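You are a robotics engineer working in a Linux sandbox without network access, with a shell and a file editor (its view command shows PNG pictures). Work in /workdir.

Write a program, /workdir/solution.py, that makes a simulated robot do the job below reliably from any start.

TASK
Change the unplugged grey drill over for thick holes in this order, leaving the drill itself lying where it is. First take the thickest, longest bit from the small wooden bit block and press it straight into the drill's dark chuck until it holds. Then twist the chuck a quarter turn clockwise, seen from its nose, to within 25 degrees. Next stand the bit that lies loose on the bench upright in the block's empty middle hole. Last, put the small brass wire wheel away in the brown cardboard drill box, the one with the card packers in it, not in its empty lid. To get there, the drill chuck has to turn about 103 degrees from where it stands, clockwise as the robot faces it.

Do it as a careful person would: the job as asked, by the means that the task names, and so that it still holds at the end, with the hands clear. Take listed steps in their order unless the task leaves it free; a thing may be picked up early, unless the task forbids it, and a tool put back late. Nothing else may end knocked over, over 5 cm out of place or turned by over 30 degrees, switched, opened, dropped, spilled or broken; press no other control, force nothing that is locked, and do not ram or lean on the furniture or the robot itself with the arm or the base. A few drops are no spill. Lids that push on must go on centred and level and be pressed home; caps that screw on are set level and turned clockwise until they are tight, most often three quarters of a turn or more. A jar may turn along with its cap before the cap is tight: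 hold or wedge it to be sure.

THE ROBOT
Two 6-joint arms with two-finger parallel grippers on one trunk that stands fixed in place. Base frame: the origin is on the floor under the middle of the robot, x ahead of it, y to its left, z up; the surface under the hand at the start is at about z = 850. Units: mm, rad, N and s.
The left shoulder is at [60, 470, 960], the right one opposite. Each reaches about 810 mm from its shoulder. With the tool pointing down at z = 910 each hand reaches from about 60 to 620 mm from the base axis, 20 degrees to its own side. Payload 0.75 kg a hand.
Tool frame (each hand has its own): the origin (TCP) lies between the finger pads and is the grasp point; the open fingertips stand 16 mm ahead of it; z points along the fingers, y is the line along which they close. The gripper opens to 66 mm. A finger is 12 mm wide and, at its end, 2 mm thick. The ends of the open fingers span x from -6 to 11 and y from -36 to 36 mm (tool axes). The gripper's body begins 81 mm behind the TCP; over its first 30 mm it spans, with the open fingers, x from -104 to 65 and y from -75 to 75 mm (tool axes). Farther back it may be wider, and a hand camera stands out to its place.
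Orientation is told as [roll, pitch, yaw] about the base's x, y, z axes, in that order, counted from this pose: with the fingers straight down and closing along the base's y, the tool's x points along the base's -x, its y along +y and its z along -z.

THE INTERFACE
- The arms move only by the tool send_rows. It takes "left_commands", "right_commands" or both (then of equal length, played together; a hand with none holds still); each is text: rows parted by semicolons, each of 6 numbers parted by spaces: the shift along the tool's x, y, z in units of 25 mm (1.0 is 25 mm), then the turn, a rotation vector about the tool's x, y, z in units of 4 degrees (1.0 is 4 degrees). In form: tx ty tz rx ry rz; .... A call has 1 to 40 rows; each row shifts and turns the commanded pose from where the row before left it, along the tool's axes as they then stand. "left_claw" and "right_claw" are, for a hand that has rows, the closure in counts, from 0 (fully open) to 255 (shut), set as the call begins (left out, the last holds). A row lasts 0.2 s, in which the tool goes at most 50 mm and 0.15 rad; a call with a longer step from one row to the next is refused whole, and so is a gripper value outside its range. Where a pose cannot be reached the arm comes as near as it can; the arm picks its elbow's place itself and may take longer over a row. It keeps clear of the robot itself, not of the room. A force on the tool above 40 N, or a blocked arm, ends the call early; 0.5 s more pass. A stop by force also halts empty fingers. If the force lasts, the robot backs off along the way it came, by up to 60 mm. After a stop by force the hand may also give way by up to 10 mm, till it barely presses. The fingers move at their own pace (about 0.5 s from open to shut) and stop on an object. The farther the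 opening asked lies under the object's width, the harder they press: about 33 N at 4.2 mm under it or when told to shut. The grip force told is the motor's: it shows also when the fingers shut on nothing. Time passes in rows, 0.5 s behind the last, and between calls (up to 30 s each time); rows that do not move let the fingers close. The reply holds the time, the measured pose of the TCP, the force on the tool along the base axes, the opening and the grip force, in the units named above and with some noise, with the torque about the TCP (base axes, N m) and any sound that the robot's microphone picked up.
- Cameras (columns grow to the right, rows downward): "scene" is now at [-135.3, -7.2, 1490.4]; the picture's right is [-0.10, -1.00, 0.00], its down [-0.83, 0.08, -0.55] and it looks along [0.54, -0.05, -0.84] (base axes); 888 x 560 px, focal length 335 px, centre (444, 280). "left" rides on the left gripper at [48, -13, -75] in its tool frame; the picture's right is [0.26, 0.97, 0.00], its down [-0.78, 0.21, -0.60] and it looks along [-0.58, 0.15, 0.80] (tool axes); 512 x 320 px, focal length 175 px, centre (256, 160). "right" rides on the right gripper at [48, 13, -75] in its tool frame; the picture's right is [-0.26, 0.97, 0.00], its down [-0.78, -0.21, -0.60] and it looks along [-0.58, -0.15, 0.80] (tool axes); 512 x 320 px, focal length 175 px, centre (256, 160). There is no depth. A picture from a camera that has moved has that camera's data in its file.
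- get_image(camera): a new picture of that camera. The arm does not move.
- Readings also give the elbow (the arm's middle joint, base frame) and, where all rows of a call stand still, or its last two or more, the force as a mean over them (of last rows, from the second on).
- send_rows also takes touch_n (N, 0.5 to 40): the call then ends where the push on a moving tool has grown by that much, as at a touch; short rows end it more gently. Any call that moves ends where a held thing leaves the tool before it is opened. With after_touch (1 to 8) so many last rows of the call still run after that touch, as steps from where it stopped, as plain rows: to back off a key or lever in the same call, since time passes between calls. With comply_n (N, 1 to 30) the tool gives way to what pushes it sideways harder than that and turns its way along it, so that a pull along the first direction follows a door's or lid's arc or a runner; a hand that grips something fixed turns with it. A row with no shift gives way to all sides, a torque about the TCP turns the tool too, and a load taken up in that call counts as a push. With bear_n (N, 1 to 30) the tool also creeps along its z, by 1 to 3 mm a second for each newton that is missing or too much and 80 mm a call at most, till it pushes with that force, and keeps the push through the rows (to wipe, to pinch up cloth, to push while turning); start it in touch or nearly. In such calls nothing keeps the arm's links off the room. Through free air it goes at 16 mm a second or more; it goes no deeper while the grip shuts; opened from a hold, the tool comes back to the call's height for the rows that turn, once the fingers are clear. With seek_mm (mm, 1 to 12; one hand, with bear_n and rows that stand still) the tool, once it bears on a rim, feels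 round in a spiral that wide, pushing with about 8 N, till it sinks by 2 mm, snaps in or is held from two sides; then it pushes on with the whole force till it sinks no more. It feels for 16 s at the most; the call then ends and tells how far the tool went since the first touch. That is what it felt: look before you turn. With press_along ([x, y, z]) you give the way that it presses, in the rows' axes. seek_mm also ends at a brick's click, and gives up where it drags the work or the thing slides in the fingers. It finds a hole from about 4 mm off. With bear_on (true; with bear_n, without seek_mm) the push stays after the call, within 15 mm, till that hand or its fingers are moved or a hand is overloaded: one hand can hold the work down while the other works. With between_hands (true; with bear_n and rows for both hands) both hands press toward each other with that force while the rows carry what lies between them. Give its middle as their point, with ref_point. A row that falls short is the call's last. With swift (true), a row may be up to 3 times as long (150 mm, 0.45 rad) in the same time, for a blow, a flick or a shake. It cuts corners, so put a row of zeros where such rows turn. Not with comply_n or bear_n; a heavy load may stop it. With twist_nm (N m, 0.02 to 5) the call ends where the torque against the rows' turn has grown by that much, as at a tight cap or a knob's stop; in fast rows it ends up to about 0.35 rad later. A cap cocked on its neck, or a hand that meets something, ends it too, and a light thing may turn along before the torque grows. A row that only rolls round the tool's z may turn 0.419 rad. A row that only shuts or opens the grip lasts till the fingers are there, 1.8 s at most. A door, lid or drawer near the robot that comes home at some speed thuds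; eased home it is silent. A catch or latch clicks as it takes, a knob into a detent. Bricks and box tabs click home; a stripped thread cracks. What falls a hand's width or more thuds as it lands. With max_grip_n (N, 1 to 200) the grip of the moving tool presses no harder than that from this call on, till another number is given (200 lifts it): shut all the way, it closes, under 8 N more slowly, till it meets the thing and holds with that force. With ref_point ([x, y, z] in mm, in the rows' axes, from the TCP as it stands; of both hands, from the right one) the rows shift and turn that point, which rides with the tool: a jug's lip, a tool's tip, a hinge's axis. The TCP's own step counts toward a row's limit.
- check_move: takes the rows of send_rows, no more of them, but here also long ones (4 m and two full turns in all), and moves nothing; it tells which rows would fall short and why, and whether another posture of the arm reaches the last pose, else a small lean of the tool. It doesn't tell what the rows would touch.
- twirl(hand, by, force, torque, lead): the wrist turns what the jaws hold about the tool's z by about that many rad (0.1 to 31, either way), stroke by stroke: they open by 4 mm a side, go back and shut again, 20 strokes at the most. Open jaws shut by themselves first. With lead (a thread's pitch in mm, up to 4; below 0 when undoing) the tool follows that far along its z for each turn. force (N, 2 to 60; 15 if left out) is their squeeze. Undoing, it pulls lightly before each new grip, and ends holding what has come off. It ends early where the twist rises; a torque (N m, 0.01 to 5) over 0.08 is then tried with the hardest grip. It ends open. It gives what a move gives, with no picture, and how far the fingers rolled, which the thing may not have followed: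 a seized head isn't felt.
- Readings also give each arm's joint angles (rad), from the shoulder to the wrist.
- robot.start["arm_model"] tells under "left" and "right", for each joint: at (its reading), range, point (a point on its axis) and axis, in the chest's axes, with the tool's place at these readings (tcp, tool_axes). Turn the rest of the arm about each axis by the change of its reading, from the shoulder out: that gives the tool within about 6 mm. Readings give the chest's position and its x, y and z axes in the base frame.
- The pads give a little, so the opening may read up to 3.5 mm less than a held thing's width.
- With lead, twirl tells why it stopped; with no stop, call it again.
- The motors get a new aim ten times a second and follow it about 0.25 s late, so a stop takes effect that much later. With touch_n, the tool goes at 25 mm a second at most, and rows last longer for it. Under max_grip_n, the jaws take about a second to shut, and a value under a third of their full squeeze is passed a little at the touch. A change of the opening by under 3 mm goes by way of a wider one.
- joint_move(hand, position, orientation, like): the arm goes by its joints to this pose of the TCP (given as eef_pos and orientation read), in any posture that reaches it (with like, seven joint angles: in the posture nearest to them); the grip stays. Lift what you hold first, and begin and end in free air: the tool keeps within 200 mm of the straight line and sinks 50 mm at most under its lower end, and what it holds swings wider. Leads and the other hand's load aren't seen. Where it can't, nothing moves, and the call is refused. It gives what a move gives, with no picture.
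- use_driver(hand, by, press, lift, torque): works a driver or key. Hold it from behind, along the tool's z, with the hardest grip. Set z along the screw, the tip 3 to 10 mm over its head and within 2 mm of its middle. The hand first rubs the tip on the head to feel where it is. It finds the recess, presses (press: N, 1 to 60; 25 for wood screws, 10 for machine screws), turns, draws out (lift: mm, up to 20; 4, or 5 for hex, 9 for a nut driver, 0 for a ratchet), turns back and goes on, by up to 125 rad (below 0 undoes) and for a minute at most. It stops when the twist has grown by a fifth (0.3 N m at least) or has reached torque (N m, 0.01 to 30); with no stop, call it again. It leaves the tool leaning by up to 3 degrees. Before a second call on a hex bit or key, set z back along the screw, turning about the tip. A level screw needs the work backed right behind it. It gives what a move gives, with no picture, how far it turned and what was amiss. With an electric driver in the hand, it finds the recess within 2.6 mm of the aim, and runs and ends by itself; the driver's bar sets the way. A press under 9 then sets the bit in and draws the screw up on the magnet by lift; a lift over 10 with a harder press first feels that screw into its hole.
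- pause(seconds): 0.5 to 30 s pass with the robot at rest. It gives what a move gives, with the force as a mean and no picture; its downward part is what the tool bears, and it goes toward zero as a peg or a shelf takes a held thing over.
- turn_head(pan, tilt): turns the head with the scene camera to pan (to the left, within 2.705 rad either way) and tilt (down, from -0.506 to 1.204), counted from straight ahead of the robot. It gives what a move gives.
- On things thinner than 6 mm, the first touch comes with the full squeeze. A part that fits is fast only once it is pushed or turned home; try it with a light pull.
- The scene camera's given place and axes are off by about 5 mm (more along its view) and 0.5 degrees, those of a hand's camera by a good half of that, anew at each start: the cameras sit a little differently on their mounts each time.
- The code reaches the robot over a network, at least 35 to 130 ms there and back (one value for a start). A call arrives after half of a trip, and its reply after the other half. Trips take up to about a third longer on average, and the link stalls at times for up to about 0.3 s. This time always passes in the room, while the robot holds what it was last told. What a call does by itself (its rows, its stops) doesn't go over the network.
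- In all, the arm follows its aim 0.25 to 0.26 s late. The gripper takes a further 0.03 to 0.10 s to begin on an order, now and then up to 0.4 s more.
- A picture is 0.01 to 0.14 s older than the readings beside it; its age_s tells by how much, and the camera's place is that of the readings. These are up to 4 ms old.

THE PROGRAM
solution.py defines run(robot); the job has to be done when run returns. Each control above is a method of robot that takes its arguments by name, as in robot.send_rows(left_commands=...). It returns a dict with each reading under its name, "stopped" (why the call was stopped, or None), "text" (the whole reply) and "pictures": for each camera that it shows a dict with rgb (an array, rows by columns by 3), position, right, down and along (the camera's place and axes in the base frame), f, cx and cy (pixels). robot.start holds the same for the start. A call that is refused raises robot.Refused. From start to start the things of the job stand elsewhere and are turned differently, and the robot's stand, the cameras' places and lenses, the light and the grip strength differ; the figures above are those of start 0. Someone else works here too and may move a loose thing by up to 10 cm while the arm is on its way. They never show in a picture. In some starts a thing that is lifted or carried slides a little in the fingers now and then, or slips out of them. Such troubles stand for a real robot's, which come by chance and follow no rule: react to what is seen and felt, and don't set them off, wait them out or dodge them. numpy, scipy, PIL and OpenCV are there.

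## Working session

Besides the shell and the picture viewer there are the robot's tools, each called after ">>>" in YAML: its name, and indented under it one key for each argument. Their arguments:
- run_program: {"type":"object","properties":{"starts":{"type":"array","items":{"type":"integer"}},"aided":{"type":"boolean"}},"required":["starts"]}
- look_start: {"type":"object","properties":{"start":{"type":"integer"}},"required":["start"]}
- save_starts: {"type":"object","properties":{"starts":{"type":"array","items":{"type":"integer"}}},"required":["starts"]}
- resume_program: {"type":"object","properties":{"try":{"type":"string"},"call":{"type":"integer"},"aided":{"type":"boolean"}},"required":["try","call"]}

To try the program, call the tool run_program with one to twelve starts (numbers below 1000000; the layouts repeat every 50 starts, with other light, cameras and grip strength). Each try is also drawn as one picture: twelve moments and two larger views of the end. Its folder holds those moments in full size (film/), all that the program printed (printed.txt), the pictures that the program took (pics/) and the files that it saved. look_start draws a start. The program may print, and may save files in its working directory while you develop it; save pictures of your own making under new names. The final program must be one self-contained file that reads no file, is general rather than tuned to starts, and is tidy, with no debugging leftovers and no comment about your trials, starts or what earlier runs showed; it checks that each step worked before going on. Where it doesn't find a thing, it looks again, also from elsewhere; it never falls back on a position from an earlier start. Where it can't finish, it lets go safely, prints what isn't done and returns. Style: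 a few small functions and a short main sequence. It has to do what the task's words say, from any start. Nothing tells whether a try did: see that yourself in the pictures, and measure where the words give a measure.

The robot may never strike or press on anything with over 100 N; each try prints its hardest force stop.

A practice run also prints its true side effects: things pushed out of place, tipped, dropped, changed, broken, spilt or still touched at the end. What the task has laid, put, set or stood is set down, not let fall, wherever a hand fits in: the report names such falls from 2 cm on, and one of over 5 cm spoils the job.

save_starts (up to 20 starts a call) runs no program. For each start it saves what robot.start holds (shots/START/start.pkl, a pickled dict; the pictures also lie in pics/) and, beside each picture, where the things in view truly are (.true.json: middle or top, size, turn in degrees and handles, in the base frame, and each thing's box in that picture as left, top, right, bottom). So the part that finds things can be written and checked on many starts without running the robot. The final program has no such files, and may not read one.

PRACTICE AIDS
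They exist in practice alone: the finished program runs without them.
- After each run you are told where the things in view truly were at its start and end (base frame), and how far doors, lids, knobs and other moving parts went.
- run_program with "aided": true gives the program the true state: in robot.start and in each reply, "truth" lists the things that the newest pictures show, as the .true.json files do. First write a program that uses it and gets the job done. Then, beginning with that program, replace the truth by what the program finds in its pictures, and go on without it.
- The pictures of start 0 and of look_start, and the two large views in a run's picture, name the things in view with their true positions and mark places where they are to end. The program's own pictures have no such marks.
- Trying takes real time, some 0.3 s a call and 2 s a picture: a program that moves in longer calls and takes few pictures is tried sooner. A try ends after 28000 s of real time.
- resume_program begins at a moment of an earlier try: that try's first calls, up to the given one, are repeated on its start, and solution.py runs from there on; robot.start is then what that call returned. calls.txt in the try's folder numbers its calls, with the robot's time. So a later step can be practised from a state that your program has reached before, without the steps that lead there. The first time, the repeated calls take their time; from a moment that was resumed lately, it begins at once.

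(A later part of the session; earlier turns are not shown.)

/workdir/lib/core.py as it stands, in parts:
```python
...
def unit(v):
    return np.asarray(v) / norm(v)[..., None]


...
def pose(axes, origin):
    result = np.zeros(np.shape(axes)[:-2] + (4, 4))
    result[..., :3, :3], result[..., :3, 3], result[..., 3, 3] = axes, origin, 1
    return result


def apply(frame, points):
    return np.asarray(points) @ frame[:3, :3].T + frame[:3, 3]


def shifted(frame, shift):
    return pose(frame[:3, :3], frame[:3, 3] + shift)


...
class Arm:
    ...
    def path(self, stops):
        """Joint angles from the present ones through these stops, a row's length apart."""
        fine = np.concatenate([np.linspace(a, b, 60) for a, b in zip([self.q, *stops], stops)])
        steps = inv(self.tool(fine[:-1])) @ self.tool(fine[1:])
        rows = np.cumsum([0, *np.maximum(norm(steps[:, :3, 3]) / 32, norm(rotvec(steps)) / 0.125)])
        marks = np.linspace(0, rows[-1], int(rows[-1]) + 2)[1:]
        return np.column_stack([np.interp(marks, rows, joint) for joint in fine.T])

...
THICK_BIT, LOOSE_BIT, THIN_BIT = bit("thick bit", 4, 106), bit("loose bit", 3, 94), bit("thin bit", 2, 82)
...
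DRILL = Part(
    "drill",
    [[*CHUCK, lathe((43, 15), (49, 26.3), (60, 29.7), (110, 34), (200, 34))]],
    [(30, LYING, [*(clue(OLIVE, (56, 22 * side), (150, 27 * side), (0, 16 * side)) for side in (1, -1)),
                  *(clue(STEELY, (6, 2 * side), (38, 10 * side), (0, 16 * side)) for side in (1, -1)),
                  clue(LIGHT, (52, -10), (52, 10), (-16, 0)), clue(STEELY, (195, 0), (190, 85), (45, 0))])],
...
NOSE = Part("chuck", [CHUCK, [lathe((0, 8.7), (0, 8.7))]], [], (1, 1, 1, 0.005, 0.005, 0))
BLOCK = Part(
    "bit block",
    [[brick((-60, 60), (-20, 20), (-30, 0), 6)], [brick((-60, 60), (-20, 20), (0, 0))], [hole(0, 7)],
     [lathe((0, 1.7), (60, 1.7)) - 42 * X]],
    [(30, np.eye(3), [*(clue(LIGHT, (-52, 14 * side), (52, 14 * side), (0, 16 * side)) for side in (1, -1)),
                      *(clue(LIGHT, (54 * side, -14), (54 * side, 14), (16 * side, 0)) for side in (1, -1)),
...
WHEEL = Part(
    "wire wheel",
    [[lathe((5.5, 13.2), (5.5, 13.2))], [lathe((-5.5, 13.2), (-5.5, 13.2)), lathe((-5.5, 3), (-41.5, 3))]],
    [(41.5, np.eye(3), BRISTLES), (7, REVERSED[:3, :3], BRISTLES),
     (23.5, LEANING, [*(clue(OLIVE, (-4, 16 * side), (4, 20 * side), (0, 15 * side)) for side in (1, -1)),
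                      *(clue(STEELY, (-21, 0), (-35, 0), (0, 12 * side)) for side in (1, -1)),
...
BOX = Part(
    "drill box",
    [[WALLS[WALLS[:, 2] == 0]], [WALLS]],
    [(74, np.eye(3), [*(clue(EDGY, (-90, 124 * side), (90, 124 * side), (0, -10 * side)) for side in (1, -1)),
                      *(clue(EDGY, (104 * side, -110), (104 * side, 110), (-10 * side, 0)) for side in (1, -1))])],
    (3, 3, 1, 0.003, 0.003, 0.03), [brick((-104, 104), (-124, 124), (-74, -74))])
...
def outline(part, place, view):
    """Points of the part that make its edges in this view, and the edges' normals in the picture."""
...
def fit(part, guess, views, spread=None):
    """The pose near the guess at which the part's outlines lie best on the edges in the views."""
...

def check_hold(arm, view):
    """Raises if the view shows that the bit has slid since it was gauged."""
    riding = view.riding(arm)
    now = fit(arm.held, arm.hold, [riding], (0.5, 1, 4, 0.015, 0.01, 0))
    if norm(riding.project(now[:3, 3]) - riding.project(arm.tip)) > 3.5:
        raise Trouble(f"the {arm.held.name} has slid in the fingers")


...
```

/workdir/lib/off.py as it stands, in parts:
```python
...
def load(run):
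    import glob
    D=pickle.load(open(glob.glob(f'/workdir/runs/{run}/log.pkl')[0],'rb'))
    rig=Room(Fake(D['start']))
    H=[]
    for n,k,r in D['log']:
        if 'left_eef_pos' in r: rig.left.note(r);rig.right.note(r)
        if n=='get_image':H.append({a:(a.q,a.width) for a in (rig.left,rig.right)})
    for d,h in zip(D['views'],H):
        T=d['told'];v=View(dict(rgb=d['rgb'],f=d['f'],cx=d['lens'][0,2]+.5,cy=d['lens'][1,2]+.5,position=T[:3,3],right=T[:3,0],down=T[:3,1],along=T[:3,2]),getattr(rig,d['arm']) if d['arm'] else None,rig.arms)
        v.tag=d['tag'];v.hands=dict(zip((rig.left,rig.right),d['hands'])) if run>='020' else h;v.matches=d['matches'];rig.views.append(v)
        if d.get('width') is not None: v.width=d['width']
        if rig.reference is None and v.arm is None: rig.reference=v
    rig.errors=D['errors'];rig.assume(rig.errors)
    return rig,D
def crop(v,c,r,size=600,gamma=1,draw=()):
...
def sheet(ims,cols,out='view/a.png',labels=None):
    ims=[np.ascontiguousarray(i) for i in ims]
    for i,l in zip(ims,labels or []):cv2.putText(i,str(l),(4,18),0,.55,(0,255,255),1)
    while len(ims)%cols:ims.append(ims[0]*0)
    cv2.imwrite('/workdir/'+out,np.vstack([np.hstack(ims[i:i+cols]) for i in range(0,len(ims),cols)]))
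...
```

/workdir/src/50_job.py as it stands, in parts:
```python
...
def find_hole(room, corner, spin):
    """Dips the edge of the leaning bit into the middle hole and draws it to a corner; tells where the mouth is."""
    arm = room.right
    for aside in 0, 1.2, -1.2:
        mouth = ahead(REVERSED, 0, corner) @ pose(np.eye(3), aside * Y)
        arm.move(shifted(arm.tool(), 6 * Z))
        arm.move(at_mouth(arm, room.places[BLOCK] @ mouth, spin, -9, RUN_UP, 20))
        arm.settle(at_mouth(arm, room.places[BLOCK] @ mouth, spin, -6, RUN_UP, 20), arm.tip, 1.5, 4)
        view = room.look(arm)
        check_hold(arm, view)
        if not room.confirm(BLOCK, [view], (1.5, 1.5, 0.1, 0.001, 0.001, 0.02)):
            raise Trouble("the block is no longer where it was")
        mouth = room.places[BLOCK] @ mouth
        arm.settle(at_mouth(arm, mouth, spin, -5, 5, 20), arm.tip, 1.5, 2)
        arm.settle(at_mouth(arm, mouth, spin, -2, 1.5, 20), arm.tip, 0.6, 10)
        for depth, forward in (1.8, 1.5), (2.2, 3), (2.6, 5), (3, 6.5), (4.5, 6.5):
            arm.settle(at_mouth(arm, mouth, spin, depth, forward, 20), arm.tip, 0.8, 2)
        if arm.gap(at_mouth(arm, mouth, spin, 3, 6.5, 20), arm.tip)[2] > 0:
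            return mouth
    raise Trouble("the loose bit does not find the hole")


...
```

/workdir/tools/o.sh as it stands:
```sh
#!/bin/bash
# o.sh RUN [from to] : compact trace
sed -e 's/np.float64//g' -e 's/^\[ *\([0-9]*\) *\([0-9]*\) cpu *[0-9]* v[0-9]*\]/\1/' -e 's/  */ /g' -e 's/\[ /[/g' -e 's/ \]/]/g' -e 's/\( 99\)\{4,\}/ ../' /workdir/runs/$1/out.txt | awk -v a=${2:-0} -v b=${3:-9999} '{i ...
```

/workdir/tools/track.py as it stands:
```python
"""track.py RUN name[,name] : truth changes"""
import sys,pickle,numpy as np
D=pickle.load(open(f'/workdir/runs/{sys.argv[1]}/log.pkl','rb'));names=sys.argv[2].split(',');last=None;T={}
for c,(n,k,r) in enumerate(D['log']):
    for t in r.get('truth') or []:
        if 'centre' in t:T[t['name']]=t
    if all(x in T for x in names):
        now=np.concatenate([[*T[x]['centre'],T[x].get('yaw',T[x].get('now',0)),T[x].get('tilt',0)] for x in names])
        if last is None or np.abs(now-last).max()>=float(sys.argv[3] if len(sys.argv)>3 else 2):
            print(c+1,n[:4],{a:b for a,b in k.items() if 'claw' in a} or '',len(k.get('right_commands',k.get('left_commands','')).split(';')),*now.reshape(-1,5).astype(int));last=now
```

```bash
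cd /workdir && tools/o.sh 041_start161 168 330 | grep -v "^[0-9]* fit#[0-9]* drill "
```

```text
168 fit#48 thick bit [419.2 -17. 884.3] d [0.1 0.1 1.7] c 0.34 [0.42 0.24] err [-2.8 1.8 -0.2]
168 DONE twist_chuck thick [369 -18 884] -91.0 90 drill [437 -19 884] -90.6 medium [366 -230 853] -90.0 90 drill [378 -272 865] 178.0 0 wire [375 53 8
175 fit#49 loose bit [408.3 -227.7 853.6] d [0.6 -1. 0.5] c 0.43 [0.4 0.44] err [-4.7 1.9 0.7]
175 choose take right clear [0 0 9 35 80 53 35 99] q [0.8 0.27 1.87 -0.35 0.77 -2.11]
179 fit#50 loose bit [408.2 -228. 853.8] d [0.1 0.3 -0.1] c 0.45 [0.41 0.41 0.5] err [-4.8 2. 1.]
182 settle right 2 [-0.4 0.3 0.1] 
183 grip right 4.9
184 choose insert_loose_bit right clear [99 ..] q [0.89 0.29 1.61 0.06 0.6 -2.18]
194 fit#51 loose bit [43.2 -1.4 27.3] d [1. -1.4 -0.3] c 0.40 [0.29 0.62 0.18] err [-4.9 1.3 0.3]
194 fit#52 loose bit [43.1 -1.5 27.3] d [0. -0.1 -0.1] c 0.40 [0.29 0.63 0.19] err [-5. 1.2 0.4]
201 fit#53 bit block [374. -276. 880.7] d [-0.7 5.3 0.5] c 0.49 [0.53 0.44] err [-5. 1.1 0.7]
201 choose insert_loose_bit right clear [18 17 33 20 45 99 26 71 2] q [1.21 0.62 1.74 -1.06 1.57 2.49] 2.36 4.71
205 settle right 1 [0.4 0.5 -0.] drill [379 -277 865] -179.0 0
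207 fit#54 loose bit [43.3 -0.4 27.6] d [-0.2 1.1 0.2] c 0.53 [0.53] err [-5.1 3. 0.3]
207 fit#55 bit block [370.8 -272.1 880.6] d [3.1 -3.9 -0.1] c 0.39 [0.39] err [-8.1 4.9 0.6]
208 settle right 1 [-0.7 0.3 0.2] drill [379 -277 865] -179.0 0
211 settle right 3 [0.2 0.3 0.2] drill [379 -277 865] -179.0 0
213 settle right 2 [-0.2 -1. -1.7] drill [379 -277 865] -179.0 0
215 settle right 2 [-0. -0.1 -2.1] drill [379 -277 865] -179.0 0
217 settle right 2 [-0.3 0.3 -2.2] drill [380 -277 865] -179.0 0
219 settle right 2 [0.3 1. -2.6] drill [380 -277 865] -179.0 0
221 settle right 2 [-0.5 0.6 -4.2] drill [380 -276 865] -179.0 0
224 settle right 1 [0.3 0.3 0.6] drill [380 -276 865] -179.0 0
226 fit#56 loose bit [43.4 -0.6 27.5] d [-0.1 0.9 0.3] c 0.51 [0.51] err [-5.4 2.8 0.7]
226 fit#57 bit block [372.4 -271.8 880.7] d [-1.6 -0.3 0.1] c 0.37 [0.37] err [-7.6 4.3 0.7]
227 settle right 1 [0.2 1.1 -0.] drill [380 -276 865] -179.0 0
231 settle right 4 [0.4 0.1 0.1] drill [380 -276 865] -179.0 0
233 settle right 2 [-0.1 0.1 -1.8] drill [380 -276 865] -179.0 0
235 settle right 2 [-0.1 0.5 -1.8] drill [380 -276 865] -179.0 0
237 settle right 2 [0.3 0.9 -2.3] drill [381 -276 865] -179.0 0
239 settle right 2 [0.6 1.3 -2.8] drill [381 -275 865] -179.0 0
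241 settle right 2 [-0.2 0.8 -3.9] drill [381 -275 865] -179.0 0
244 settle right 1 [0.5 0.8 0.4] drill [381 -275 865] -179.0 0
246 fit#58 loose bit [43.4 -0.6 27.6] d [-0.2 0.9 0.3] c 0.52 [0.52] err [-5.5 2.7 -0.3]
246 fit#59 bit block [373.4 -270.9 880.7] d [-1. -0.8 0.] c 0.40 [0.4] err [-7.6 4.1 0.7]
247 settle right 1 [-0.2 1. -0.5] drill [381 -275 865] -179.0 0
252 settle right 5 [0. -0.2 0.3] drill [381 -275 865] -179.0 0
254 settle right 2 [0.2 -0.3 -1.8] drill [381 -275 865] -179.0 0
256 settle right 2 [-0.3 0.6 -1.9] drill [381 -275 865] -179.0 0
258 settle right 2 [0.1 0.8 -2.3] drill [382 -274 865] -179.0 0
260 settle right 2 [0.1 0.9 -2.5] drill [382 -274 865] -179.0 0
262 settle right 2 [-0.5 0.7 -3.9] drill [383 -274 865] -179.0 0
Trying to stand the loose bit in the block's middle hole: the loose bit does not find the hole
264 choose insert_loose_bit right clear [99 ..] q [0.89 0.3 1.6 0.05 0.62 -2.14]
274 fit#60 loose bit [43.6 -1.5 27.] d [0.4 0. 0.3] c 0.57 [0.36 0.74 0.53] err [-4.8 0.9 -0.1]
274 fit#61 loose bit [43.6 -1.4 27.] d [-0. 0.1 0.] c 0.56 [0.36 0.74 0.54] err [-4.8 0.9 -0.]
281 fit#62 bit block [377.8 -272.5 880.7] d [-4.3 1.7 0.] c 0.54 [0.64 0.42] err [-5.2 1.5 0.7]
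281 choose insert_loose_bit right clear [18 18 32 18 43 99 20 62 2] q [1.22 0.67 1.71 -1.08 1.61 2.51] 2.36 4.71
284 settle right 0 [0.2 0.2 -1.3] drill [383 -274 865] -179.0 0
286 fit#63 loose bit [43.6 -0.5 27.1] d [-0.1 0.8 0.] c 0.52 [0.52] err [-4.7 1.5 -0.]
286 fit#64 bit block [374.9 -268.3 880.6] d [2.8 -4.3 -0.1] c 0.36 [0.36] err [-8.1 5.7 0.6]
287 settle right 1 [-0.1 0.1 0.6] drill [383 -274 865] -179.0 0
290 settle right 3 [-0.3 0.3 0.1] drill [383 -274 865] -179.0 0
292 settle right 2 [-0.3 0.3 -1.3] drill [383 -274 865] -179.0 0
294 settle right 2 [0.2 1. -1.7] drill [383 -274 865] -179.0 0
296 settle right 2 [0.3 0.9 -2.1] drill [384 -273 865] -179.0 0
298 settle right 2 [0. 0.3 -2.3] drill [385 -271 865] -179.0 0
300 settle right 2 [-0.5 0.2 -3.7] drill [385 -271 865] -179.0 0
303 settle right 1 [0.4 0.8 0.4] drill [385 -271 865] -179.0 0
305 fit#65 loose bit [43.6 -0.7 27.2] d [-0.1 0.7 0.1] c 0.53 [0.53] err [-4.5 1.8 0.2]
305 fit#66 bit block [375.9 -265.8 880.6] d [-1. -2.5 -0.] c 0.36 [0.36] err [-9.1 5.2 0.6]
306 settle right 1 [-0.5 0. -0.3] drill [385 -271 865] -179.0 0
310 settle right 4 [-0.2 -0.2 -0.4] drill [385 -271 865] -179.0 0
312 settle right 2 [-0.2 0.1 -1.4] drill [385 -271 865] -179.0 0
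314 settle right 2 [-0.2 1. -1.4] drill [385 -271 865] -179.0 0
316 settle right 2 [0.3 0.5 -1.9] drill [385 -271 865] -179.0 0
318 settle right 2 [0.5 0.7 -2.] drill [386 -270 865] -179.0 0
320 settle right 2 [-0.1 0.4 -3.4] drill [386 -270 865] -179.0 0
323 settle right 1 [0.5 0.7 0.8] drill [386 -270 865] -179.0 0
325 fit#67 loose bit [43.5 -0.7 27.2] d [-0.3 0.6 0.] c 0.48 [0.48] err [-4.3 1.2 -0.1]
325 fit#68 bit block [376.8 -264.5 880.6] d [-1. -1.3 -0.] c 0.36 [0.36] err [-9.2 5.6 0.6]
326 settle right 1 [-0.5 0.5 0.3] drill [386 -270 865] -179.0 0
327 settle right 1 [0.2 -0.2 -0.2] drill [386 -270 865] -179.0 0
329 settle right 2 [0.4 0.1 -1.3] drill [386 -270 865] -179.0 0
```

```bash
cd /workdir && python3 tools/track.py 041_start161 "medium drill bit,drill bit block" 2 | awk '$1<290 || ($1>440)' | cut -c1-140
```

```text
1 send  14 [ 366 -230  853  -90   90] [ 378 -272  865  177    0]
180 send  7 [ 366 -230  853  -90   90] [ 378 -274  865  179    0]
181 join  1 [ 366 -230  853  -90   90] [ 379 -277  865 -179    0]
183 send {'right_claw': 255} 3 [ 367 -229  855  -90   90] [ 379 -277  865 -179    0]
184 send  10 [ 366 -230  894  -90   90] [ 379 -277  865 -179    0]
185 send  7 [370 -81 979 -90  90] [ 379 -277  865 -179    0]
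196 send  8 [ 356 -266 1036 -134   73] [ 379 -277  865 -179    0]
199 send  11 [ 300 -199  984  -80   92] [ 379 -277  865 -179    0]
202 send  38 [ 400 -257  958   20   18] [ 379 -277  865 -179    0]
203 send  2 [ 400 -256  964   20   19] [ 379 -277  865 -179    0]
204 send  5 [ 400 -256  935   20   18] [ 379 -277  865 -179    0]
205 join  1 [ 401 -257  931   20   19] [ 379 -277  865 -179    0]
208 join  1 [ 390 -262  930   21   19] [ 379 -277  865 -179    0]
209 join  1 [ 387 -264  928   20   19] [ 379 -277  865 -179    0]
212 join  1 [ 386 -263  925   21   18] [ 379 -277  865 -179    0]
216 join  1 [ 388 -262  925   22   20] [ 379 -277  865 -179    0]
220 join  1 [ 390 -261  925   22   20] [ 380 -277  865 -179    0]
222 send  2 [ 390 -261  930   22   19] [ 380 -276  865 -179    0]
223 send  3 [ 398 -254  933   21   19] [ 380 -276  865 -179    0]
224 join  1 [ 399 -253  930   21   19] [ 380 -276  865 -179    0]
227 join  1 [ 391 -263  930   21   19] [ 380 -276  865 -179    0]
228 join  1 [ 389 -265  927   21   19] [ 380 -276  865 -179    0]
232 join  1 [ 389 -264  925   21   19] [ 380 -276  865 -179    0]
237 join  1 [ 391 -262  925   22   20] [ 381 -276  865 -179    0]
242 send  2 [ 393 -261  930   22   19] [ 381 -275  865 -179    0]
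243 send  3 [ 397 -252  933   22   19] [ 381 -275  865 -179    0]
244 join  1 [ 398 -251  931   22   19] [ 381 -275  865 -179    0]
247 join  1 [ 391 -260  931   21   19] [ 381 -275  865 -179    0]
248 join  1 [ 388 -262  927   21   19] [ 381 -275  865 -179    0]
253 join  1 [ 388 -262  925   22   19] [ 381 -275  865 -179    0]
257 join  1 [ 390 -260  925   22   20] [ 382 -274  865 -179    0]
261 join  1 [ 392 -258  925   22   21] [ 383 -274  865 -179    0]
263 send  8 [ 396 -254  943   22   19] [ 383 -274  865 -179    0]
264 send  5 [ 395 -255  972   22   19] [ 383 -274  865 -179    0]
265 send  34 [369 -79 978 -91  92] [ 383 -274  865 -179    0]
276 send  9 [ 325 -292 1026 -131   81] [ 383 -274  865 -179    0]
279 send  13 [ 300 -200  984  -78   94] [ 383 -274  865 -179    0]
282 send  38 [ 404 -253  961   22   18] [ 383 -274  865 -179    0]
283 send  2 [ 404 -253  966   22   18] [ 383 -274  865 -179    0]
284 send  5 [ 404 -252  933   22   18] [ 383 -274  865 -179    0]
287 join  1 [ 392 -257  930   21   19] [ 383 -274  865 -179    0]
288 join  1 [ 390 -260  929   21   19] [ 383 -274  865 -179    0]
289 join  1 [ 390 -260  927   21   19] [ 383 -274  865 -179    0]
442 join  1 [ 402 -246  924   21   25] [ 393 -263  865  180    0]
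447 send  2 [ 403 -245  930   21   23] [ 393 -262  865  180    0]
448 send  3 [ 410 -239  934   21   22] [ 393 -262  865  180    0]
449 join  1 [ 411 -239  931   20   22] [ 393 -262  865  180    0]
451 paus  1 [ 413 -237  932   21   22] [ 393 -262  865  180    0]
453 join  1 [ 404 -246  931   21   22] [ 393 -262  865  180    0]
454 join  1 [ 401 -248  928   20   22] [ 393 -262  865  180    0]
455 join  1 [ 400 -248  924   21   22] [ 393 -262  865  180    0]
457 join  1 [ 402 -247  925   20   22] [ 393 -262  865  180    0]
459 join  1 [ 404 -246  924   20   23] [ 394 -262  865  180    0]
461 join  1 [ 405 -245  924   20   25] [ 394 -262  865  180    0]
463 send  2 [ 404 -245  929   20   22] [ 394 -262  865  180    0]
464 send  3 [ 410 -236  935   20   22] [ 394 -262  865  180    0]
465 join  1 [ 410 -235  932   20   22] [ 394 -262  865  180    0]
468 join  1 [ 403 -244  931   20   22] [ 394 -262  865  180    0]
469 join  1 [ 399 -246  929   20   22] [ 394 -262  865  180    0]
470 join  1 [ 399 -247  927   20   23] [ 394 -262  865  180    0]
472 join  1 [ 400 -246  929   20   22] [ 394 -262  865  180    0]
473 join  1 [ 399 -246  925   20   22] [ 394 -262  865  180    0]
476 join  1 [ 401 -245  924   20   22] [ 394 -261  865  180    0]
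478 join  1 [ 402 -243  924   20   22] [ 395 -261  865  180    0]
481 join  1 [ 403 -243  924   20   24] [ 395 -261  865  180    0]
483 send  8 [ 407 -237  942   20   22] [ 395 -261  865  180    0]
484 send  5 [ 407 -239  970   20   22] [ 395 -261  865  180    0]
485 send  37 [369 -81 939 -89  90] [ 395 -261  865  180    0]
496 send  8 [ 364 -232 1027  -85   78] [ 395 -261  865  180    0]
499 send  15 [ 314 -308  853   59   90] [ 395 -261  865  180    0]
535 send  10 [ 315 -308  892   60   88] [ 395 -261  865  180    0]
536 send  9 [330 -81 977  92  86] [ 395 -261  865  180    0]
547 send  7 [ 323 -233 1005   61   74] [ 395 -261  865  180    0]
550 send  11 [ 416 -310 1012   77   26] [ 395 -261  865  180    0]
553 send  36 [ 375 -284  963 -111   24] [ 395 -261  865  180    0]
554 send  2 [ 375 -284  968 -111   23] [ 395 -261  865  180    0]
555 send  6 [ 372 -283  934 -111   23] [ 395 -261  865  180    0]
556 join  1 [ 372 -284  931 -111   23] [ 395 -261  865  180    0]
559 join  1 [ 379 -275  929 -111   23] [ 395 -261  865  180    0]
560 join  1 [ 381 -274  930 -111   24] [ 395 -261  865  180    0]
561 join  1 [ 382 -272  927 -111   23] [ 395 -261  865  180    0]
563 join  1 [ 383 -271  923 -112   23] [ 395 -261  865  180    0]
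565 join  1 [ 382 -273  923 -112   23] [ 395 -261  865  180    0]
567 join  1 [ 380 -275  922 -112   24] [ 395 -262  865  180    0]
569 send  19 [ 390 -264  917 -113    5] [ 394 -263  865 -180    0]
570 send  3 [ 391 -263  908 -113    4] [ 394 -263  865 -180    0]
571 send {'right_claw': 178} 3 [ 394 -262  905 -114    0] [ 394 -263  865 -180    0]
```

```bash
cd /workdir && cat > tools/fitv.py <<'EOF'
"""fitv.py RUN r fitno... : crops with guess (red) and result (green)"""
import sys;sys.path.insert(0,'/workdir/lib')
from off import *
R,D=load(sys.argv[1]);r=float(sys.argv[2]);P={p.name:p for p in(DRILL,BLOCK,THICK_BIT,LOOSE_BIT,WHEEL,BOX,NOSE,THIN_BIT)}
ims=[];lab=[]
for n in map(int,sys.argv[3:]):
    f=D['extra']['fits'][n];p=P[f['part']]
    for i,ps in zip(f['ids'],f['poses']):
        v=copy(R.views[i]);v.pose=ps
        c=apply(f['result'],(0,0,0) if p is not DRILL else p.middle)
        ims.append(crop(v,c,r,500,.7,[(apply(f['guess'],outline(p,f['guess'],v)[0]),(0,0,255)),(apply(f['result'],outline(p,f['result'],v)[0]),(0,255,0))]));lab.append(f'{n}/{i}')
        ims.append(crop(v,c,r,500,.7));lab.append('')
sheet(ims,4 if len(ims)>2 else 2,labels=lab)
EOF
python3 tools/fitv.py 041_start161 80 53 55 64
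```

```text
(no output)
```

View /workdir/view/a.png

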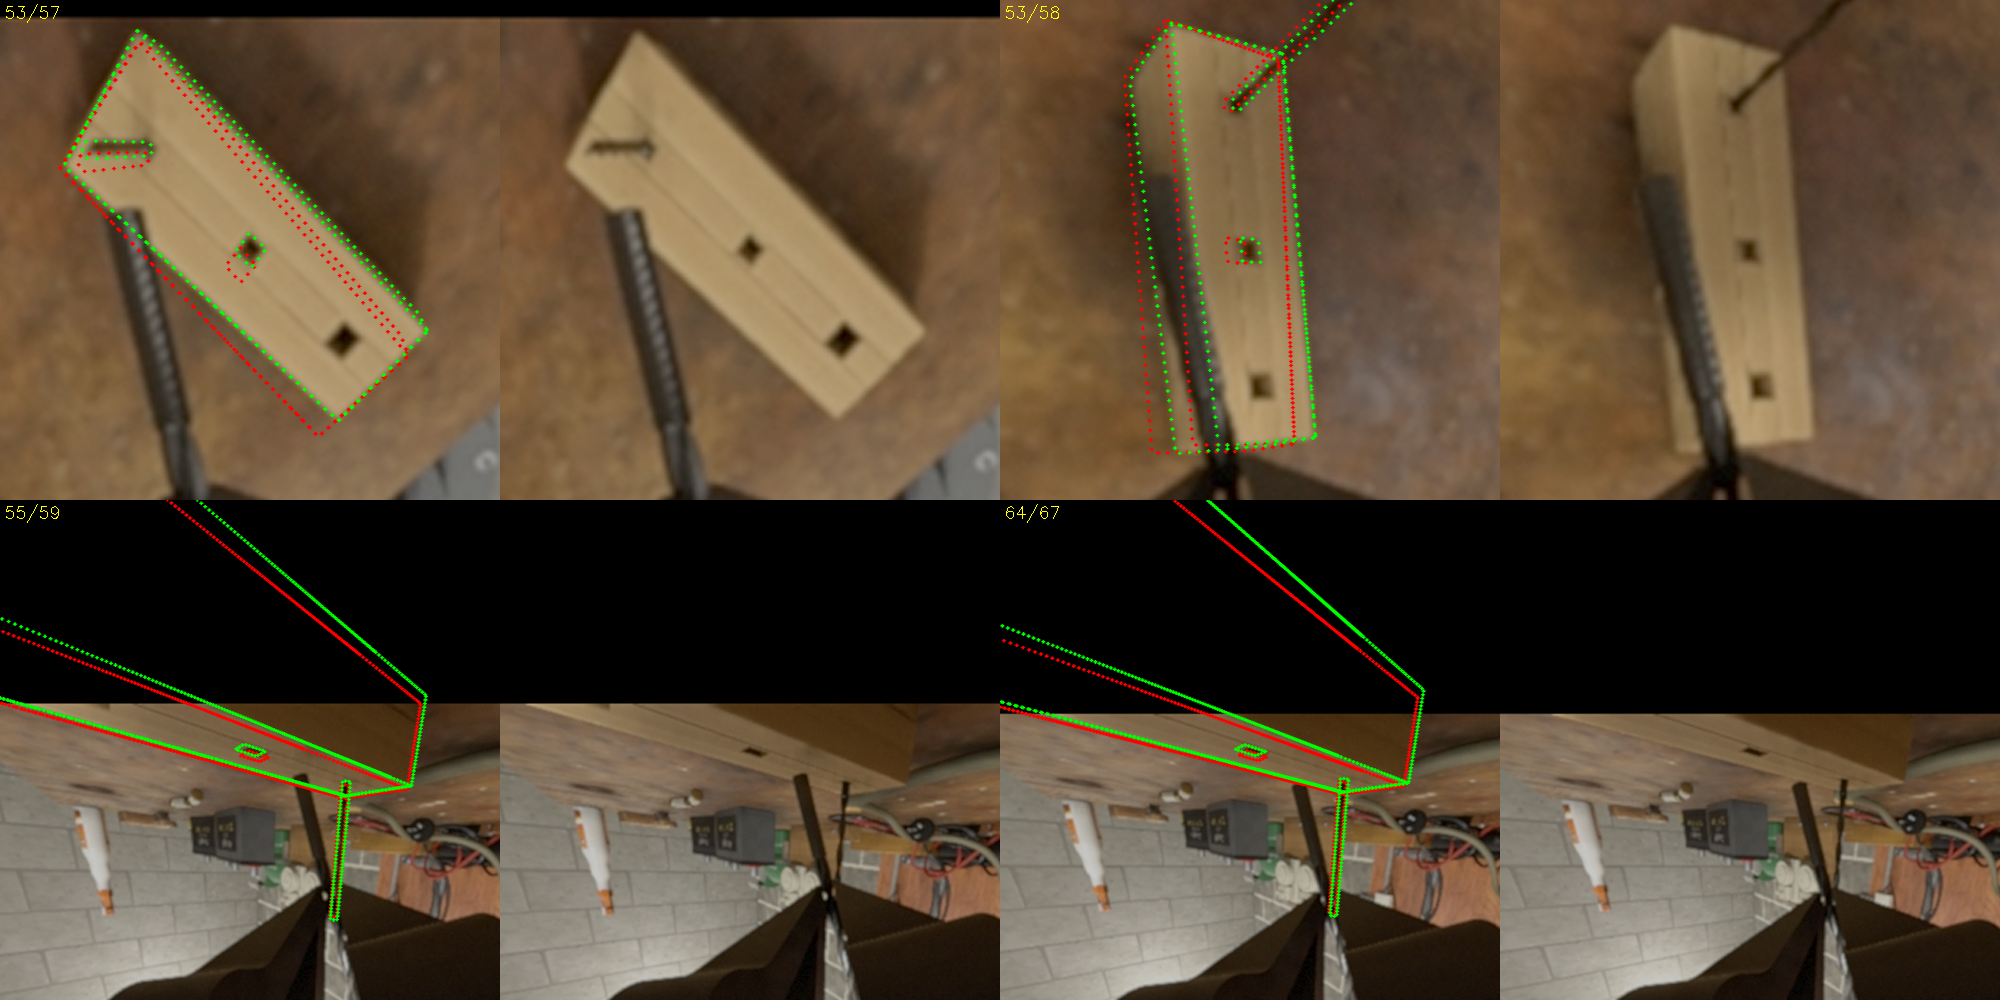

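```bash
cd /workdir && cat > /tmp/hole.py <<'EOF'
import sys,glob,os;sys.path.insert(0,'/workdir/lib')
from off import *
SP={'now':(1.5,1.5,.1,.001,.001,.02),'z1':(1.5,1.5,1.5,.001,.001,.02),'zt':(1.5,1.5,1.5,.01,.01,.02),'tight':(.5,.5,1,.005,.005,.01),'vt':(.2,.2,.4,.002,.002,.004)}
rows=[]
for d in sorted(glob.glob('/workdir/runs/0*')):
    run=os.path.basename(d)
    if run<'025' or run[:3] in('030','033','034','035','036','037','039','040') or not os.path.exists(d+'/log.pkl'):continue
    R,D=load(run);F=D['extra']['fits'];n=0;g=None
    for i,f in enumerate(F):
        if f['part']=='bit block' and len(f['ids'])>1:g=f
        if f['by']=='check_hold' and i+1<len(F) and F[i+1]['part']=='bit block' and len(F[i+1]['ids'])==1 and f['truth']:
            b=F[i+1];v=copy(R.views[b['ids'][0]]);v.pose=b['poses'][0]
            if n>3:continue
            n+=1
            bit=v.pose@inv(f['poses'][0])@f['guess'];T=f['truth']
            eb=apply(bit,-47*Z)-T['medium drill bit']['centre']
            # guess: the last two-view fit, moved as the block truly moved
            guess=shifted(g['result'],np.subtract(T['drill bit block']['centre'],g['truth']['drill bit block']['centre']))
            s=unit((v.place-guess[:3,3])*(1,1,0));A=np.array([s,np.cross(Z,s),Z])
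            res=[guess]+[fit(BLOCK,guess,[v],sp) for sp in SP.values()]
            e=np.array([A@(apply(r,-15*Z)-T['drill bit block']['centre']-eb) for r in res])
            el=np.degrees(np.arcsin(unit(v.place-guess[:3,3])[2]))
            rows.append(e);print(run,i,'el %d'%el,*e.round(1))
rows=np.array(rows);print(['none',*SP]);print(rows.mean(0));print(np.sqrt((rows**2).mean(0)))
EOF
timeout 560 python3 /tmp/hole.py
```

```text
027_start52 54 el 38 [-0.1  1.   1.2] [0.2 0.6 1.2] [-1.3  1.   0. ] [-2.3  0.9 -0.7] [-0.6  0.7  0.4] [-0.3  0.8  0.7]
027_start58 56 el 41 [-0.8  0.5  1. ] [-1.1  0.5  0.9] [-1.5  0.7  0.4] [-1.5  0.7  0.3] [-1.4  0.6  0.5] [-1.2  0.6  0.6]
027_start65 63 el 42 [ 1.4  0.5 -0.5] [ 1.4 -0.4 -0.5] [ 1.  -0.  -1.3] [ 0.8  0.  -1.5] [ 1.  -0.  -1.3] [ 1.1 -0.1 -1.1]
027_start68 45 el 27 [ 1.  -0.  -0.4] [ 1.1  0.5 -0.6] [ 0.3  0.2 -1.1] [ 0.3  0.3 -1.2] [ 0.3  0.3 -1.1] [ 0.8  0.2 -0.9]
027_start91 61 el 40 [-1.1  0.8  1.9] [0.2 0.4 1.8] [-2.   0.9  0.4] [-2.5  0.6 -0.2] [-1.7  0.7  0.7] [-1.   0.7  1.1]
027_start94 72 el 37 [-0.9  0.6 -0.9] [-0.7  0.7 -0.9] [-1.2  0.9 -1.2] [-1.6  0.8 -1.6] [-0.8  0.8 -1.1] [-0.8  0.7 -1.1]
032_start104 67 el 33 [-0.2  0.2  0.2] [0.3 0.2 0.2] [0.4 0.2 0.2] [-0.4  0.3 -0.1] [-0.   0.2  0.1] [-0.1  0.2 -0. ]
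032_start104 69 el 34 [ 0.7 -0.   0.9] [ 1.1 -0.5  0.8] [ 0.9 -0.5  0.7] [ 0.2 -0.4  0.4] [ 0.5 -0.5  0.5] [ 0.7 -0.4  0.5]
032_start104 74 el 36 [-1.2  0.1 -0.9] [-1.1 -0.2 -0.7] [-1.  -0.3 -0.6] [-1.1 -0.2 -0.7] [-1.  -0.3 -0.6] [-1.1 -0.2 -0.7]
032_start104 76 el 36 [-0.6 -0.6 -0.5] [-0.6 -0.7 -0.4] [-0.5 -0.7 -0.3] [-0.7 -0.6 -0.4] [-0.5 -0.7 -0.3] [-0.5 -0.6 -0.4]
032_start107 69 el 31 [-0.1  0.2  0.8] [0.9 0.2 0.8] [-0.6  0.7  0.2] [-1.3  0.9 -0.3] [-0.2  0.5  0.2] [-0.1  0.3  0.3]
032_start116 91 el 41 [ 0.8 -0.7 -0.2] [ 0.8 -0.5 -0.3] [ 0.8 -0.5 -0.5] [ 0.7 -0.5 -0.5] [ 0.8 -0.4 -0.5] [ 0.9 -0.5 -0.2]
032_start122 96 el 34 [-1.1 -1.   0.3] [ 0.  -0.4  0.2] [-1.1 -0.7 -0.6] [-1.6 -0.9 -0.8] [-1.4 -0.8 -0.7] [-1.1 -0.8 -0.5]
032_start135 48 el 44 [-0.7  0.   0.1] [ 0.1 -0.7  0. ] [-0.3 -0.6 -0.6] [-0.5 -0.5 -0.9] [-0.5 -0.5 -0.9] [-0.4 -0.5 -0.8]
032_start148 61 el 25 [-0.1  0.1  0.7] [3.8 1.8 0.7] [ 0.8  0.5 -0.6] [ 0.2  0.8 -0.9] [ 0.4  0.6 -0.8] [ 0.2  0.5 -0.7]
032_start148 67 el 23 [-0.1 -0.3 -0.3] [ 1.3  0.2 -0.4] [ 0.  -0.2 -1. ] [-0.8 -0.3 -1.3] [-0.5 -0.3 -1.2] [-0.2 -0.4 -0.9]
032_start148 69 el 23 [0.7 0.4 0.6] [2.3 1.2 0.5] [ 0.9  0.6 -0.1] [ 0.1  0.8 -0.4] [ 0.6  0.7 -0.3] [ 0.7  0.6 -0.1]
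032_start148 74 el 15 [ 0.7 -0.2 -0.5] [ 4.   1.8 -0.6] [ 0.1  0.4 -1.3] [ 0.3  1.2 -1.6] [ 0.8  0.8 -1.4] [ 0.6  0.3 -1.1]
038_start54 63 el 33 [-1.9 -0.  -1.6] [-1.8  0.1 -1.6] [-2.1  0.2 -1.9] [-2.2  0.3 -2. ] [-2.1  0.3 -1.8] [-1.8  0.1 -1.8]
038_start54 65 el 33 [-1.7 -0.5 -0.7] [-1.  -0.  -0.8] [-1.8  0.2 -1.1] [-1.7  0.1 -1.1] [-1.4  0.1 -1.1] [-1.5 -0.  -1.1]
038_start54 67 el 32 [-1.5 -0.2 -0. ] [-1.1  0.6 -0. ] [-1.4  0.7 -0.2] [-1.3  0.6 -0.3] [-1.2  0.6 -0.2] [-1.1  0.5 -0.2]
038_start57 58 el 32 [-2.3 -0.4 -0.3] [-1.9 -0.2 -0.4] [-2.9  0.2 -1. ] [-3.3  0.5 -1.4] [-2.6  0.1 -1.1] [-2.4 -0.1 -0.7]
038_start66 57 el 33 [-0.1  0.1  0.6] [ 0.2 -0.3  0.6] [ 0.3 -0.4  0.8] [-0.4 -0.2  0.2] [-0.1 -0.2  0.4] [-0.1 -0.3  0.4]
038_start81 49 el 50 [-0.1  0.5 -0.7] [ 0.1  0.3 -0.7] [-0.3  0.2 -1.3] [-0.7  0.4 -1.6] [-0.3  0.3 -1.2] [-0.2  0.2 -1. ]
038_start98 63 el 26 [1.4 0.4 1.1] [3.1 1.1 1. ] [2.  0.5 0.3] [1.7 0.5 0.3] [1.6 0.5 0.2] [1.6 0.4 0.2]
038_start98 69 el 23 [-1.2 -0.8  0.4] [0.7 0.1 0.4] [ 0.2 -0.2  0.1] [ 0.2 -0.1  0.1] [-0.4 -0.4 -0.2] [-1.2 -0.7 -0.2]
038_start98 71 el 23 [-0.3 -0.4  0.5] [1.3 0.4 0.5] [0.9 0.4 0.3] [0.7 0.5 0.2] [0.2 0.1 0. ] [-0.3 -0.1  0.1]
038_start98 73 el 23 [ 0.6 -1.3  3.1] [ 3.5 -0.5  3.1] [ 2.7 -0.9  2.7] [ 2.2 -0.9  2.5] [ 1.6 -1.2  2.3] [ 0.9 -1.3  2.2]
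041_start156 57 el 23 [-1.2  0.4 -1.2] [-0.3  0.5 -1.2] [ 0.   0.4 -1.1] [ 0.1  0.3 -1.2] [-0.9  0.4 -1.4] [-1.2  0.4 -1.4]
041_start156 63 el 35 [-2.7 -0.1 -2.6] [-1.9  0.3 -2.6] [-1.4  0.2 -2.2] [-1.6  0.2 -2.3] [-2.4  0.1 -2.7] [-2.7  0.  -2.8]
041_start156 69 el 37 [ 0.2  0.7 -0.5] [ 0.8  0.5 -0.4] [ 0.7  0.5 -0.6] [ 1.4  0.6 -0.3] [ 0.8  0.6 -0.6] [ 0.2  0.6 -0.6]
041_start160 55 el 32 [ 0.3 -0.5  0.4] [1.6 0.3 0.4] [1.2 0.1 0.2] [-0.  -0.3 -0.4] [ 0.3 -0.3 -0.3] [ 0.3 -0.3 -0.2]
041_start161 54 el 15 [-1.9  0.4  0.1] [ 2.9  1.6 -0. ] [ 0.2  0.5 -0.8] [-2.4  0.  -1.4] [-1.9  0.2 -1.3] [-1.8  0.3 -1.2]
041_start161 56 el 15 [-2.   0.2 -0.3] [ 1.8  0.9 -0.4] [ 0.8  0.6 -0.7] [-2.7 -0.2 -1.5] [-1.9 -0.1 -1.3] [-1.8  0.1 -1.3]
041_start161 58 el 15 [-1.7 -0.2  0.5] [2.1 0.5 0.4] [-0.1 -0.3 -0.1] [-1.6 -0.7 -0.4] [-1.5 -0.6 -0.4] [-1.6 -0.4 -0.5]
041_start161 63 el 14 [0.2 0.5 0.8] [5.3 1.2 0.6] [2.5 0.3 0. ] [-0.1 -0.1 -0.7] [ 0.4 -0.  -0.5] [ 0.3  0.2 -0.5]
041_start164 51 el 52 [-0.1 -0.2  0.7] [ 0.9 -0.5  0.7] [ 0.9 -0.5  0.8] [ 0.7 -0.2  0.4] [ 0.8 -0.3  0.4] [ 0.5 -0.2  0.2]
041_start193 51 el 39 [-0.2 -0.2 -0.8] [-0.3 -0.2 -0.8] [-1.2  0.1 -1.4] [-1.6 -0.  -1.6] [-0.6 -0.1 -1. ] [-0.3 -0.1 -0.8]
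041_start195 49 el 26 [ 0.4 -0.3 -0.1] [ 0.8 -0.  -0.2] [ 0.1  0.1 -0.6] [-0.1 -0.  -0.7] [ 0.   0.  -0.7] [ 0.3 -0.  -0.5]
['none', 'now', 'z1', 'zt', 'tight', 'vt']
[[-0.44 -0.02  0.07]
 [ 0.79  0.29  0.03]
 [-0.08  0.14 -0.39]
 [-0.62  0.13 -0.65]
 [-0.4   0.07 -0.51]
 [-0.41  0.01 -0.44]]
[[1.11 0.5  0.98]
 [1.84 0.71 0.96]
 [1.24 0.51 0.95]
 [1.41 0.54 1.09]
 [1.14 0.49 1.  ]
 [1.08 0.47 0.96]]
```

```bash
cd /workdir && sed -i 's/(1.5, 1.5, 0.1, 0.001, 0.001, 0.02)/(0.7, 0.7, 1, 0.005, 0.005, 0.012)/' src/50_job.py && tools/o.sh 041_start156 185 340 | grep -v "^[0-9]* fit#[0-9]* drill " | cut -c1-125; python3 tools/track.py 041_start156 "medium drill bit,drill bit block" 2 | awk '$1>180' | cut -c1-140
```

```text
187 fit#52 loose bit [363.6 -230. 853.3] d [0.2 -0.5 -0.5] c 0.49 [0.44 0.51] err [0.6 -0.3 0.4]
187 choose take right clear [0 0 26 26 53 30 98 89] q [1.14 0.15 2.18 -1. 0.76 -1.28]
191 fit#53 loose bit [363.6 -230.2 853.6] d [0.3 0.2 0.] c 0.51 [0.47 0.51 0.51] err [0.6 -0.5 0.9]
198 settle right 6 [-0.6 -0.8 -0.9] 
199 grip right 4.8
200 choose insert_loose_bit right clear [84 87 97 99 95 82 99 99 87] q [1.32 0.26 1.94 -1.17 0.62 -0.76]
210 fit#54 loose bit [42.4 -0.5 49.7] d [-1.4 -0.5 -0.5] c 0.56 [0.4 0.6 0.62] err [0.2 -1.8 -0.3]
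210 fit#55 loose bit [42.3 -0.4 49.7] d [-0.1 0.1 -0.1] c 0.56 [0.39 0.6 0.62] err [0.1 -1.8 -0.5]
217 fit#56 bit block [459.7 -128.7 880.4] d [0.1 0.1 -0.] c 0.55 [0.5 0.58] err [0.7 -0.6 0.4]
217 choose insert_loose_bit right clear [4 27 20 33 23 99 36 99 2] q [1.03 0.41 1.71 -1.1 0.78 1.71] 5.5 0.79
222 settle right 1 [0.1 0.1 -0.6] drill [459 -128 865] -178.0 0
224 fit#57 loose bit [42. -0.1 49.7] d [-0.2 0.3 -0.3] c 0.42 [0.42] err [-0.4 -0.8 1.8]
224 fit#58 bit block [458.8 -129. 880.4] d [0.9 0.3 0.] c 0.59 [0.59] err [-0.1 -0.9 0.4]
226 settle right 2 [0.4 -0.4 0.] drill [459 -128 865] -178.0 0
229 settle right 3 [-0.3 0. 0.1] drill [459 -128 865] -178.0 0
231 settle right 2 [-0.1 -1. -2.2] drill [459 -128 865] -178.0 0
233 settle right 2 [-1. -0.8 -2.3] drill [459 -128 865] -178.0 0
235 settle right 2 [-0.3 -1. -1.8] drill [459 -128 865] -178.0 0
237 settle right 2 [0.6 -0.7 -0.9] drill [459 -128 865] -178.0 0
239 settle right 2 [0. -1.7 -1.6] drill [460 -128 865] -178.0 0
242 settle right 1 [0.6 0.2 0.2] drill [460 -130 865] -176.0 0
244 fit#59 loose bit [40.6 0.5 48.9] d [-0.5 0.8 -1.9] c 0.38 [0.38] err [-1.2 -1.4 4.1]
Trying to stand the loose bit in the block's middle hole: the loose bit has slid in the fingers
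246 choose insert_loose_bit right clear [45 49 59 74 58 60 99 99 38] q [1.26 0.19 2.19 -1.42 0.54 -0.46]
256 fit#60 loose bit [40.4 -0. 54.7] d [-5. 0.4 1.7] c 0.65 [0.6 0.65 0.62] err [0.1 -0.3 -0.1]
256 fit#61 loose bit [40.3 -0.1 54.7] d [-0.1 -0.1 0.] c 0.65 [0.6 0.64 0.63] err [0.1 -0.2 -0.1]
263 fit#62 bit block [460.5 -130.8 880.3] d [-1.6 1.9 -0.1] c 0.59 [0.53 0.63] err [0.6 -0.7 0.3]
263 choose insert_loose_bit right clear [4 27 26 31 26 99 42 99 2] q [1.05 0.53 1.46 -0.89 1.05 1.65] 5.24 1.31
269 settle right 2 [0.8 0.2 1.1] drill [460 -130 865] -176.0 0
271 fit#63 loose bit [39.3 -0. 54.] d [-0.2 0.1 -1.2] c 0.34 [0.34] err [-2. -1.4 4.1]
271 fit#64 bit block [459.8 -131.3 880.3] d [0.7 0.4 -0.] c 0.66 [0.66] err [-0.2 -1.2 0.3]
273 settle right 2 [0.6 -0.1 0.5] drill [460 -130 865] -176.0 0
276 settle right 3 [0.4 -0.3 0.2] drill [460 -130 865] -176.0 0
278 settle right 2 [-1.1 -0. -3.3] drill [461 -129 865] -176.0 0
280 settle right 2 [-1.6 -0.7 -3.] drill [461 -129 865] -176.0 0
282 settle right 2 [-0.8 -0.2 -2.] drill [461 -129 865] -176.0 0
284 settle right 2 [-1.3 -1.4 -2.3] drill [461 -129 865] -176.0 0
286 settle right 2 [-1.4 -1.8 -3.8] drill [461 -129 865] -176.0 0
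289 settle right 1 [0.8 0.8 0.4] drill [461 -129 865] -176.0 0
291 fit#65 loose bit [39. 1.8 53.5] d [-0.1 1.9 -1.8] c 0.35 [0.35] err [-1.6 -0.5 5.1]
Trying to stand the loose bit in the block's middle hole: the loose bit has slid in the fingers
293 choose insert_loose_bit right clear [45 49 55 71 51 56 99 99 38] q [1.32 0.22 2.21 -1.55 0.64 -0.31]
303 fit#66 loose bit [38.7 0.9 59.8] d [-4.7 1.1 2.4] c 0.64 [0.58 0.64 0.59] err [0.1 -0.6 -0.2]
303 fit#67 loose bit [38.6 1. 59.8] d [-0.1 0.1 -0.] c 0.64 [0.59 0.64 0.58] err [0.1 -0.4 0.]
310 fit#68 bit block [461.8 -130.2 880.4] d [-2. -0.9 0.1] c 0.49 [0.37 0.6] err [0.8 -1.1 0.4]
310 choose insert_loose_bit right clear [6 27 31 35 28 99 89 99 2] q [1.03 0.53 1.41 -0.8 1.08 1.55] 5.24 1.31
314 settle right 1 [0.1 -0.9 0.] drill [461 -129 865] -176.0 0
316 fit#69 loose bit [38.6 0.7 60.1] d [-0.2 -0.4 0.2] c 0.42 [0.42] err [1.2 -0.7 0.6]
316 fit#70 bit block [461.2 -130. 880.4] d [0.6 -0.2 0.] c 0.58 [0.58] err [0.2 -0.9 0.4]
318 settle right 2 [-0. -0.2 -0.1] drill [461 -129 865] -176.0 0
319 settle right 1 [0.4 0.1 0.3] drill [461 -129 865] -176.0 0
321 settle right 2 [0.5 0. 0.3] drill [461 -129 865] -176.0 0
323 settle right 2 [0.8 1.3 1.] drill [460 -131 865] -175.0 0
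323 settle right 0 [-0. -0.5 0.6] drill [460 -131 865] -175.0 0
324 settle right 1 [-0.3 -0.4 -0.1] drill [459 -133 865] -174.0 0
326 settle right 2 [0.2 0. 0.5] drill [459 -133 865] -173.0 0
328 settle right 1 [0.5 0.7 1.5] drill [459 -133 865] -173.0 0
329 settle right 0 [0.1 0.8 0.9] drill [460 -133 865] -173.0 0
331 let go right drill [388 -21 884] -94.7 electric [494 13 877] 0.0 11 twisted 93.7
337 fit#71 bit block [460.2 -133.6 880.3] d [1.3 3.5 -0.1] c 0.57 [0.45 0.68] err [0.2 -0.5 0.3]
337 fit#72 loose bit [460. -133.6 858.3] d [0.2 -0.1 -0.] c 0.39 [0.34 0.4] err [-0.2 0.5 0.3]
338 DONE stand_loose_bit thick [320 -21 884] -90.0 90 drill [388 -21 884] -94.7 medium [460 -134 905] 57.0 0 drill [460 -133 
200 send  10 [ 316 -231  892  -90   90] [ 459 -128  865 -178    0]
201 send  9 [287 -79 939 -90  90] [ 459 -128  865 -178    0]
202 join  1 [287 -80 937 -91  89] [ 459 -128  865 -178    0]
208 send  10 [287 -79 939 -91  90] [ 459 -128  865 -178    0]
212 send  6 [ 373 -145  995 -134   77] [ 459 -128  865 -178    0]
215 send  15 [ 486 -180 1010 -147   29] [ 459 -128  865 -178    0]
218 send  40 [ 425 -176 1121   75   42] [ 459 -128  865 -178    0]
219 send  6 [ 439 -152  960   72   23] [ 459 -128  865 -178    0]
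220 send  2 [ 439 -152  965   72   22] [ 459 -128  865 -178    0]
221 send  5 [ 440 -151  933   72   23] [ 459 -128  865 -178    0]
222 join  1 [ 439 -152  930   72   22] [ 459 -128  865 -178    0]
225 join  1 [ 446 -143  928   72   23] [ 459 -128  865 -178    0]
227 join  1 [ 449 -141  925   72   23] [ 459 -128  865 -178    0]
230 join  1 [ 449 -138  924   72   23] [ 459 -128  865 -178    0]
232 join  1 [ 449 -140  923   72   24] [ 459 -128  865 -178    0]
234 join  1 [ 448 -141  923   74   25] [ 459 -128  865 -178    0]
236 join  1 [ 446 -142  922   74   26] [ 459 -128  865 -178    0]
240 send  2 [ 447 -141  925   74   26] [ 460 -130  865 -176    0]
241 send  3 [ 438 -152  931   74   25] [ 460 -130  865 -176    0]
242 join  1 [ 438 -151  929   74   25] [ 460 -130  865 -176    0]
245 send  8 [ 434 -157  947   73   25] [ 460 -130  865 -176    0]
246 send  5 [ 434 -157  975   73   25] [ 460 -130  865 -176    0]
247 send  34 [ 289 -138  900  -96   85] [ 460 -130  865 -176    0]
258 send  12 [ 387 -145 1004  165   54] [ 460 -130  865 -176    0]
261 send  13 [ 484 -181 1006 -148   25] [ 460 -130  865 -176    0]
264 send  40 [ 444 -167 1055   56   33] [ 460 -130  865 -176    0]
265 send  4 [ 448 -159  958   56   21] [ 460 -130  865 -176    0]
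266 send  2 [ 447 -160  962   56   21] [ 460 -130  865 -176    0]
267 send  5 [ 448 -159  931   56   21] [ 460 -130  865 -176    0]
268 join  1 [ 448 -158  927   56   21] [ 460 -130  865 -176    0]
272 join  1 [ 453 -150  926   56   21] [ 460 -130  865 -176    0]
273 join  1 [ 453 -147  927   56   21] [ 460 -130  865 -176    0]
274 join  1 [ 455 -144  924   56   21] [ 460 -130  865 -176    0]
280 join  1 [ 456 -144  924   56   23] [ 461 -129  865 -176    0]
281 join  1 [ 455 -145  923   56   25] [ 461 -129  865 -176    0]
287 send  2 [ 452 -147  926   57   24] [ 461 -129  865 -176    0]
288 send  3 [ 446 -158  930   57   23] [ 461 -129  865 -176    0]
290 paus  1 [ 447 -158  928   57   23] [ 461 -129  865 -176    0]
292 send  8 [ 444 -163  947   57   23] [ 461 -129  865 -176    0]
293 send  5 [ 443 -163  976   57   23] [ 461 -129  865 -176    0]
294 send  35 [ 290 -138  900  -95   86] [ 461 -129  865 -176    0]
305 send  8 [ 371 -106  984 -130   83] [ 461 -129  865 -176    0]
308 send  15 [ 485 -184 1005 -148   23] [ 461 -129  865 -176    0]
309 paus  1 [ 486 -184 1003 -148   23] [ 461 -129  865 -176    0]
311 send  35 [ 450 -158  959   56   20] [ 461 -129  865 -176    0]
312 send  2 [ 450 -158  964   56   20] [ 461 -129  865 -176    0]
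313 send  5 [ 447 -157  933   56   20] [ 461 -129  865 -176    0]
314 join  1 [ 447 -157  931   56   20] [ 461 -129  865 -176    0]
317 join  1 [ 452 -149  927   57   20] [ 461 -129  865 -176    0]
318 join  1 [ 452 -146  930   57   20] [ 461 -129  865 -176    0]
319 join  1 [ 454 -143  926   57   20] [ 461 -129  865 -176    0]
320 join  1 [ 455 -143  924   57   21] [ 461 -129  865 -176    0]
321 join  1 [ 454 -143  922   57   20] [ 461 -129  865 -176    0]
323 join  1 [ 453 -145  922   57   20] [ 460 -131  865 -175    0]
324 join  1 [ 452 -147  922   56   20] [ 459 -133  865 -174    0]
326 join  1 [ 452 -147  920   57   21] [ 459 -133  865 -173    0]
327 send  19 [ 458 -134  915   57    1] [ 459 -133  865 -173    0]
329 send  3 [ 459 -134  907   57    1] [ 460 -133  865 -173    0]
330 send {'right_claw': 178} 3 [ 460 -134  905   57    0] [ 460 -133  865 -173    0]
```

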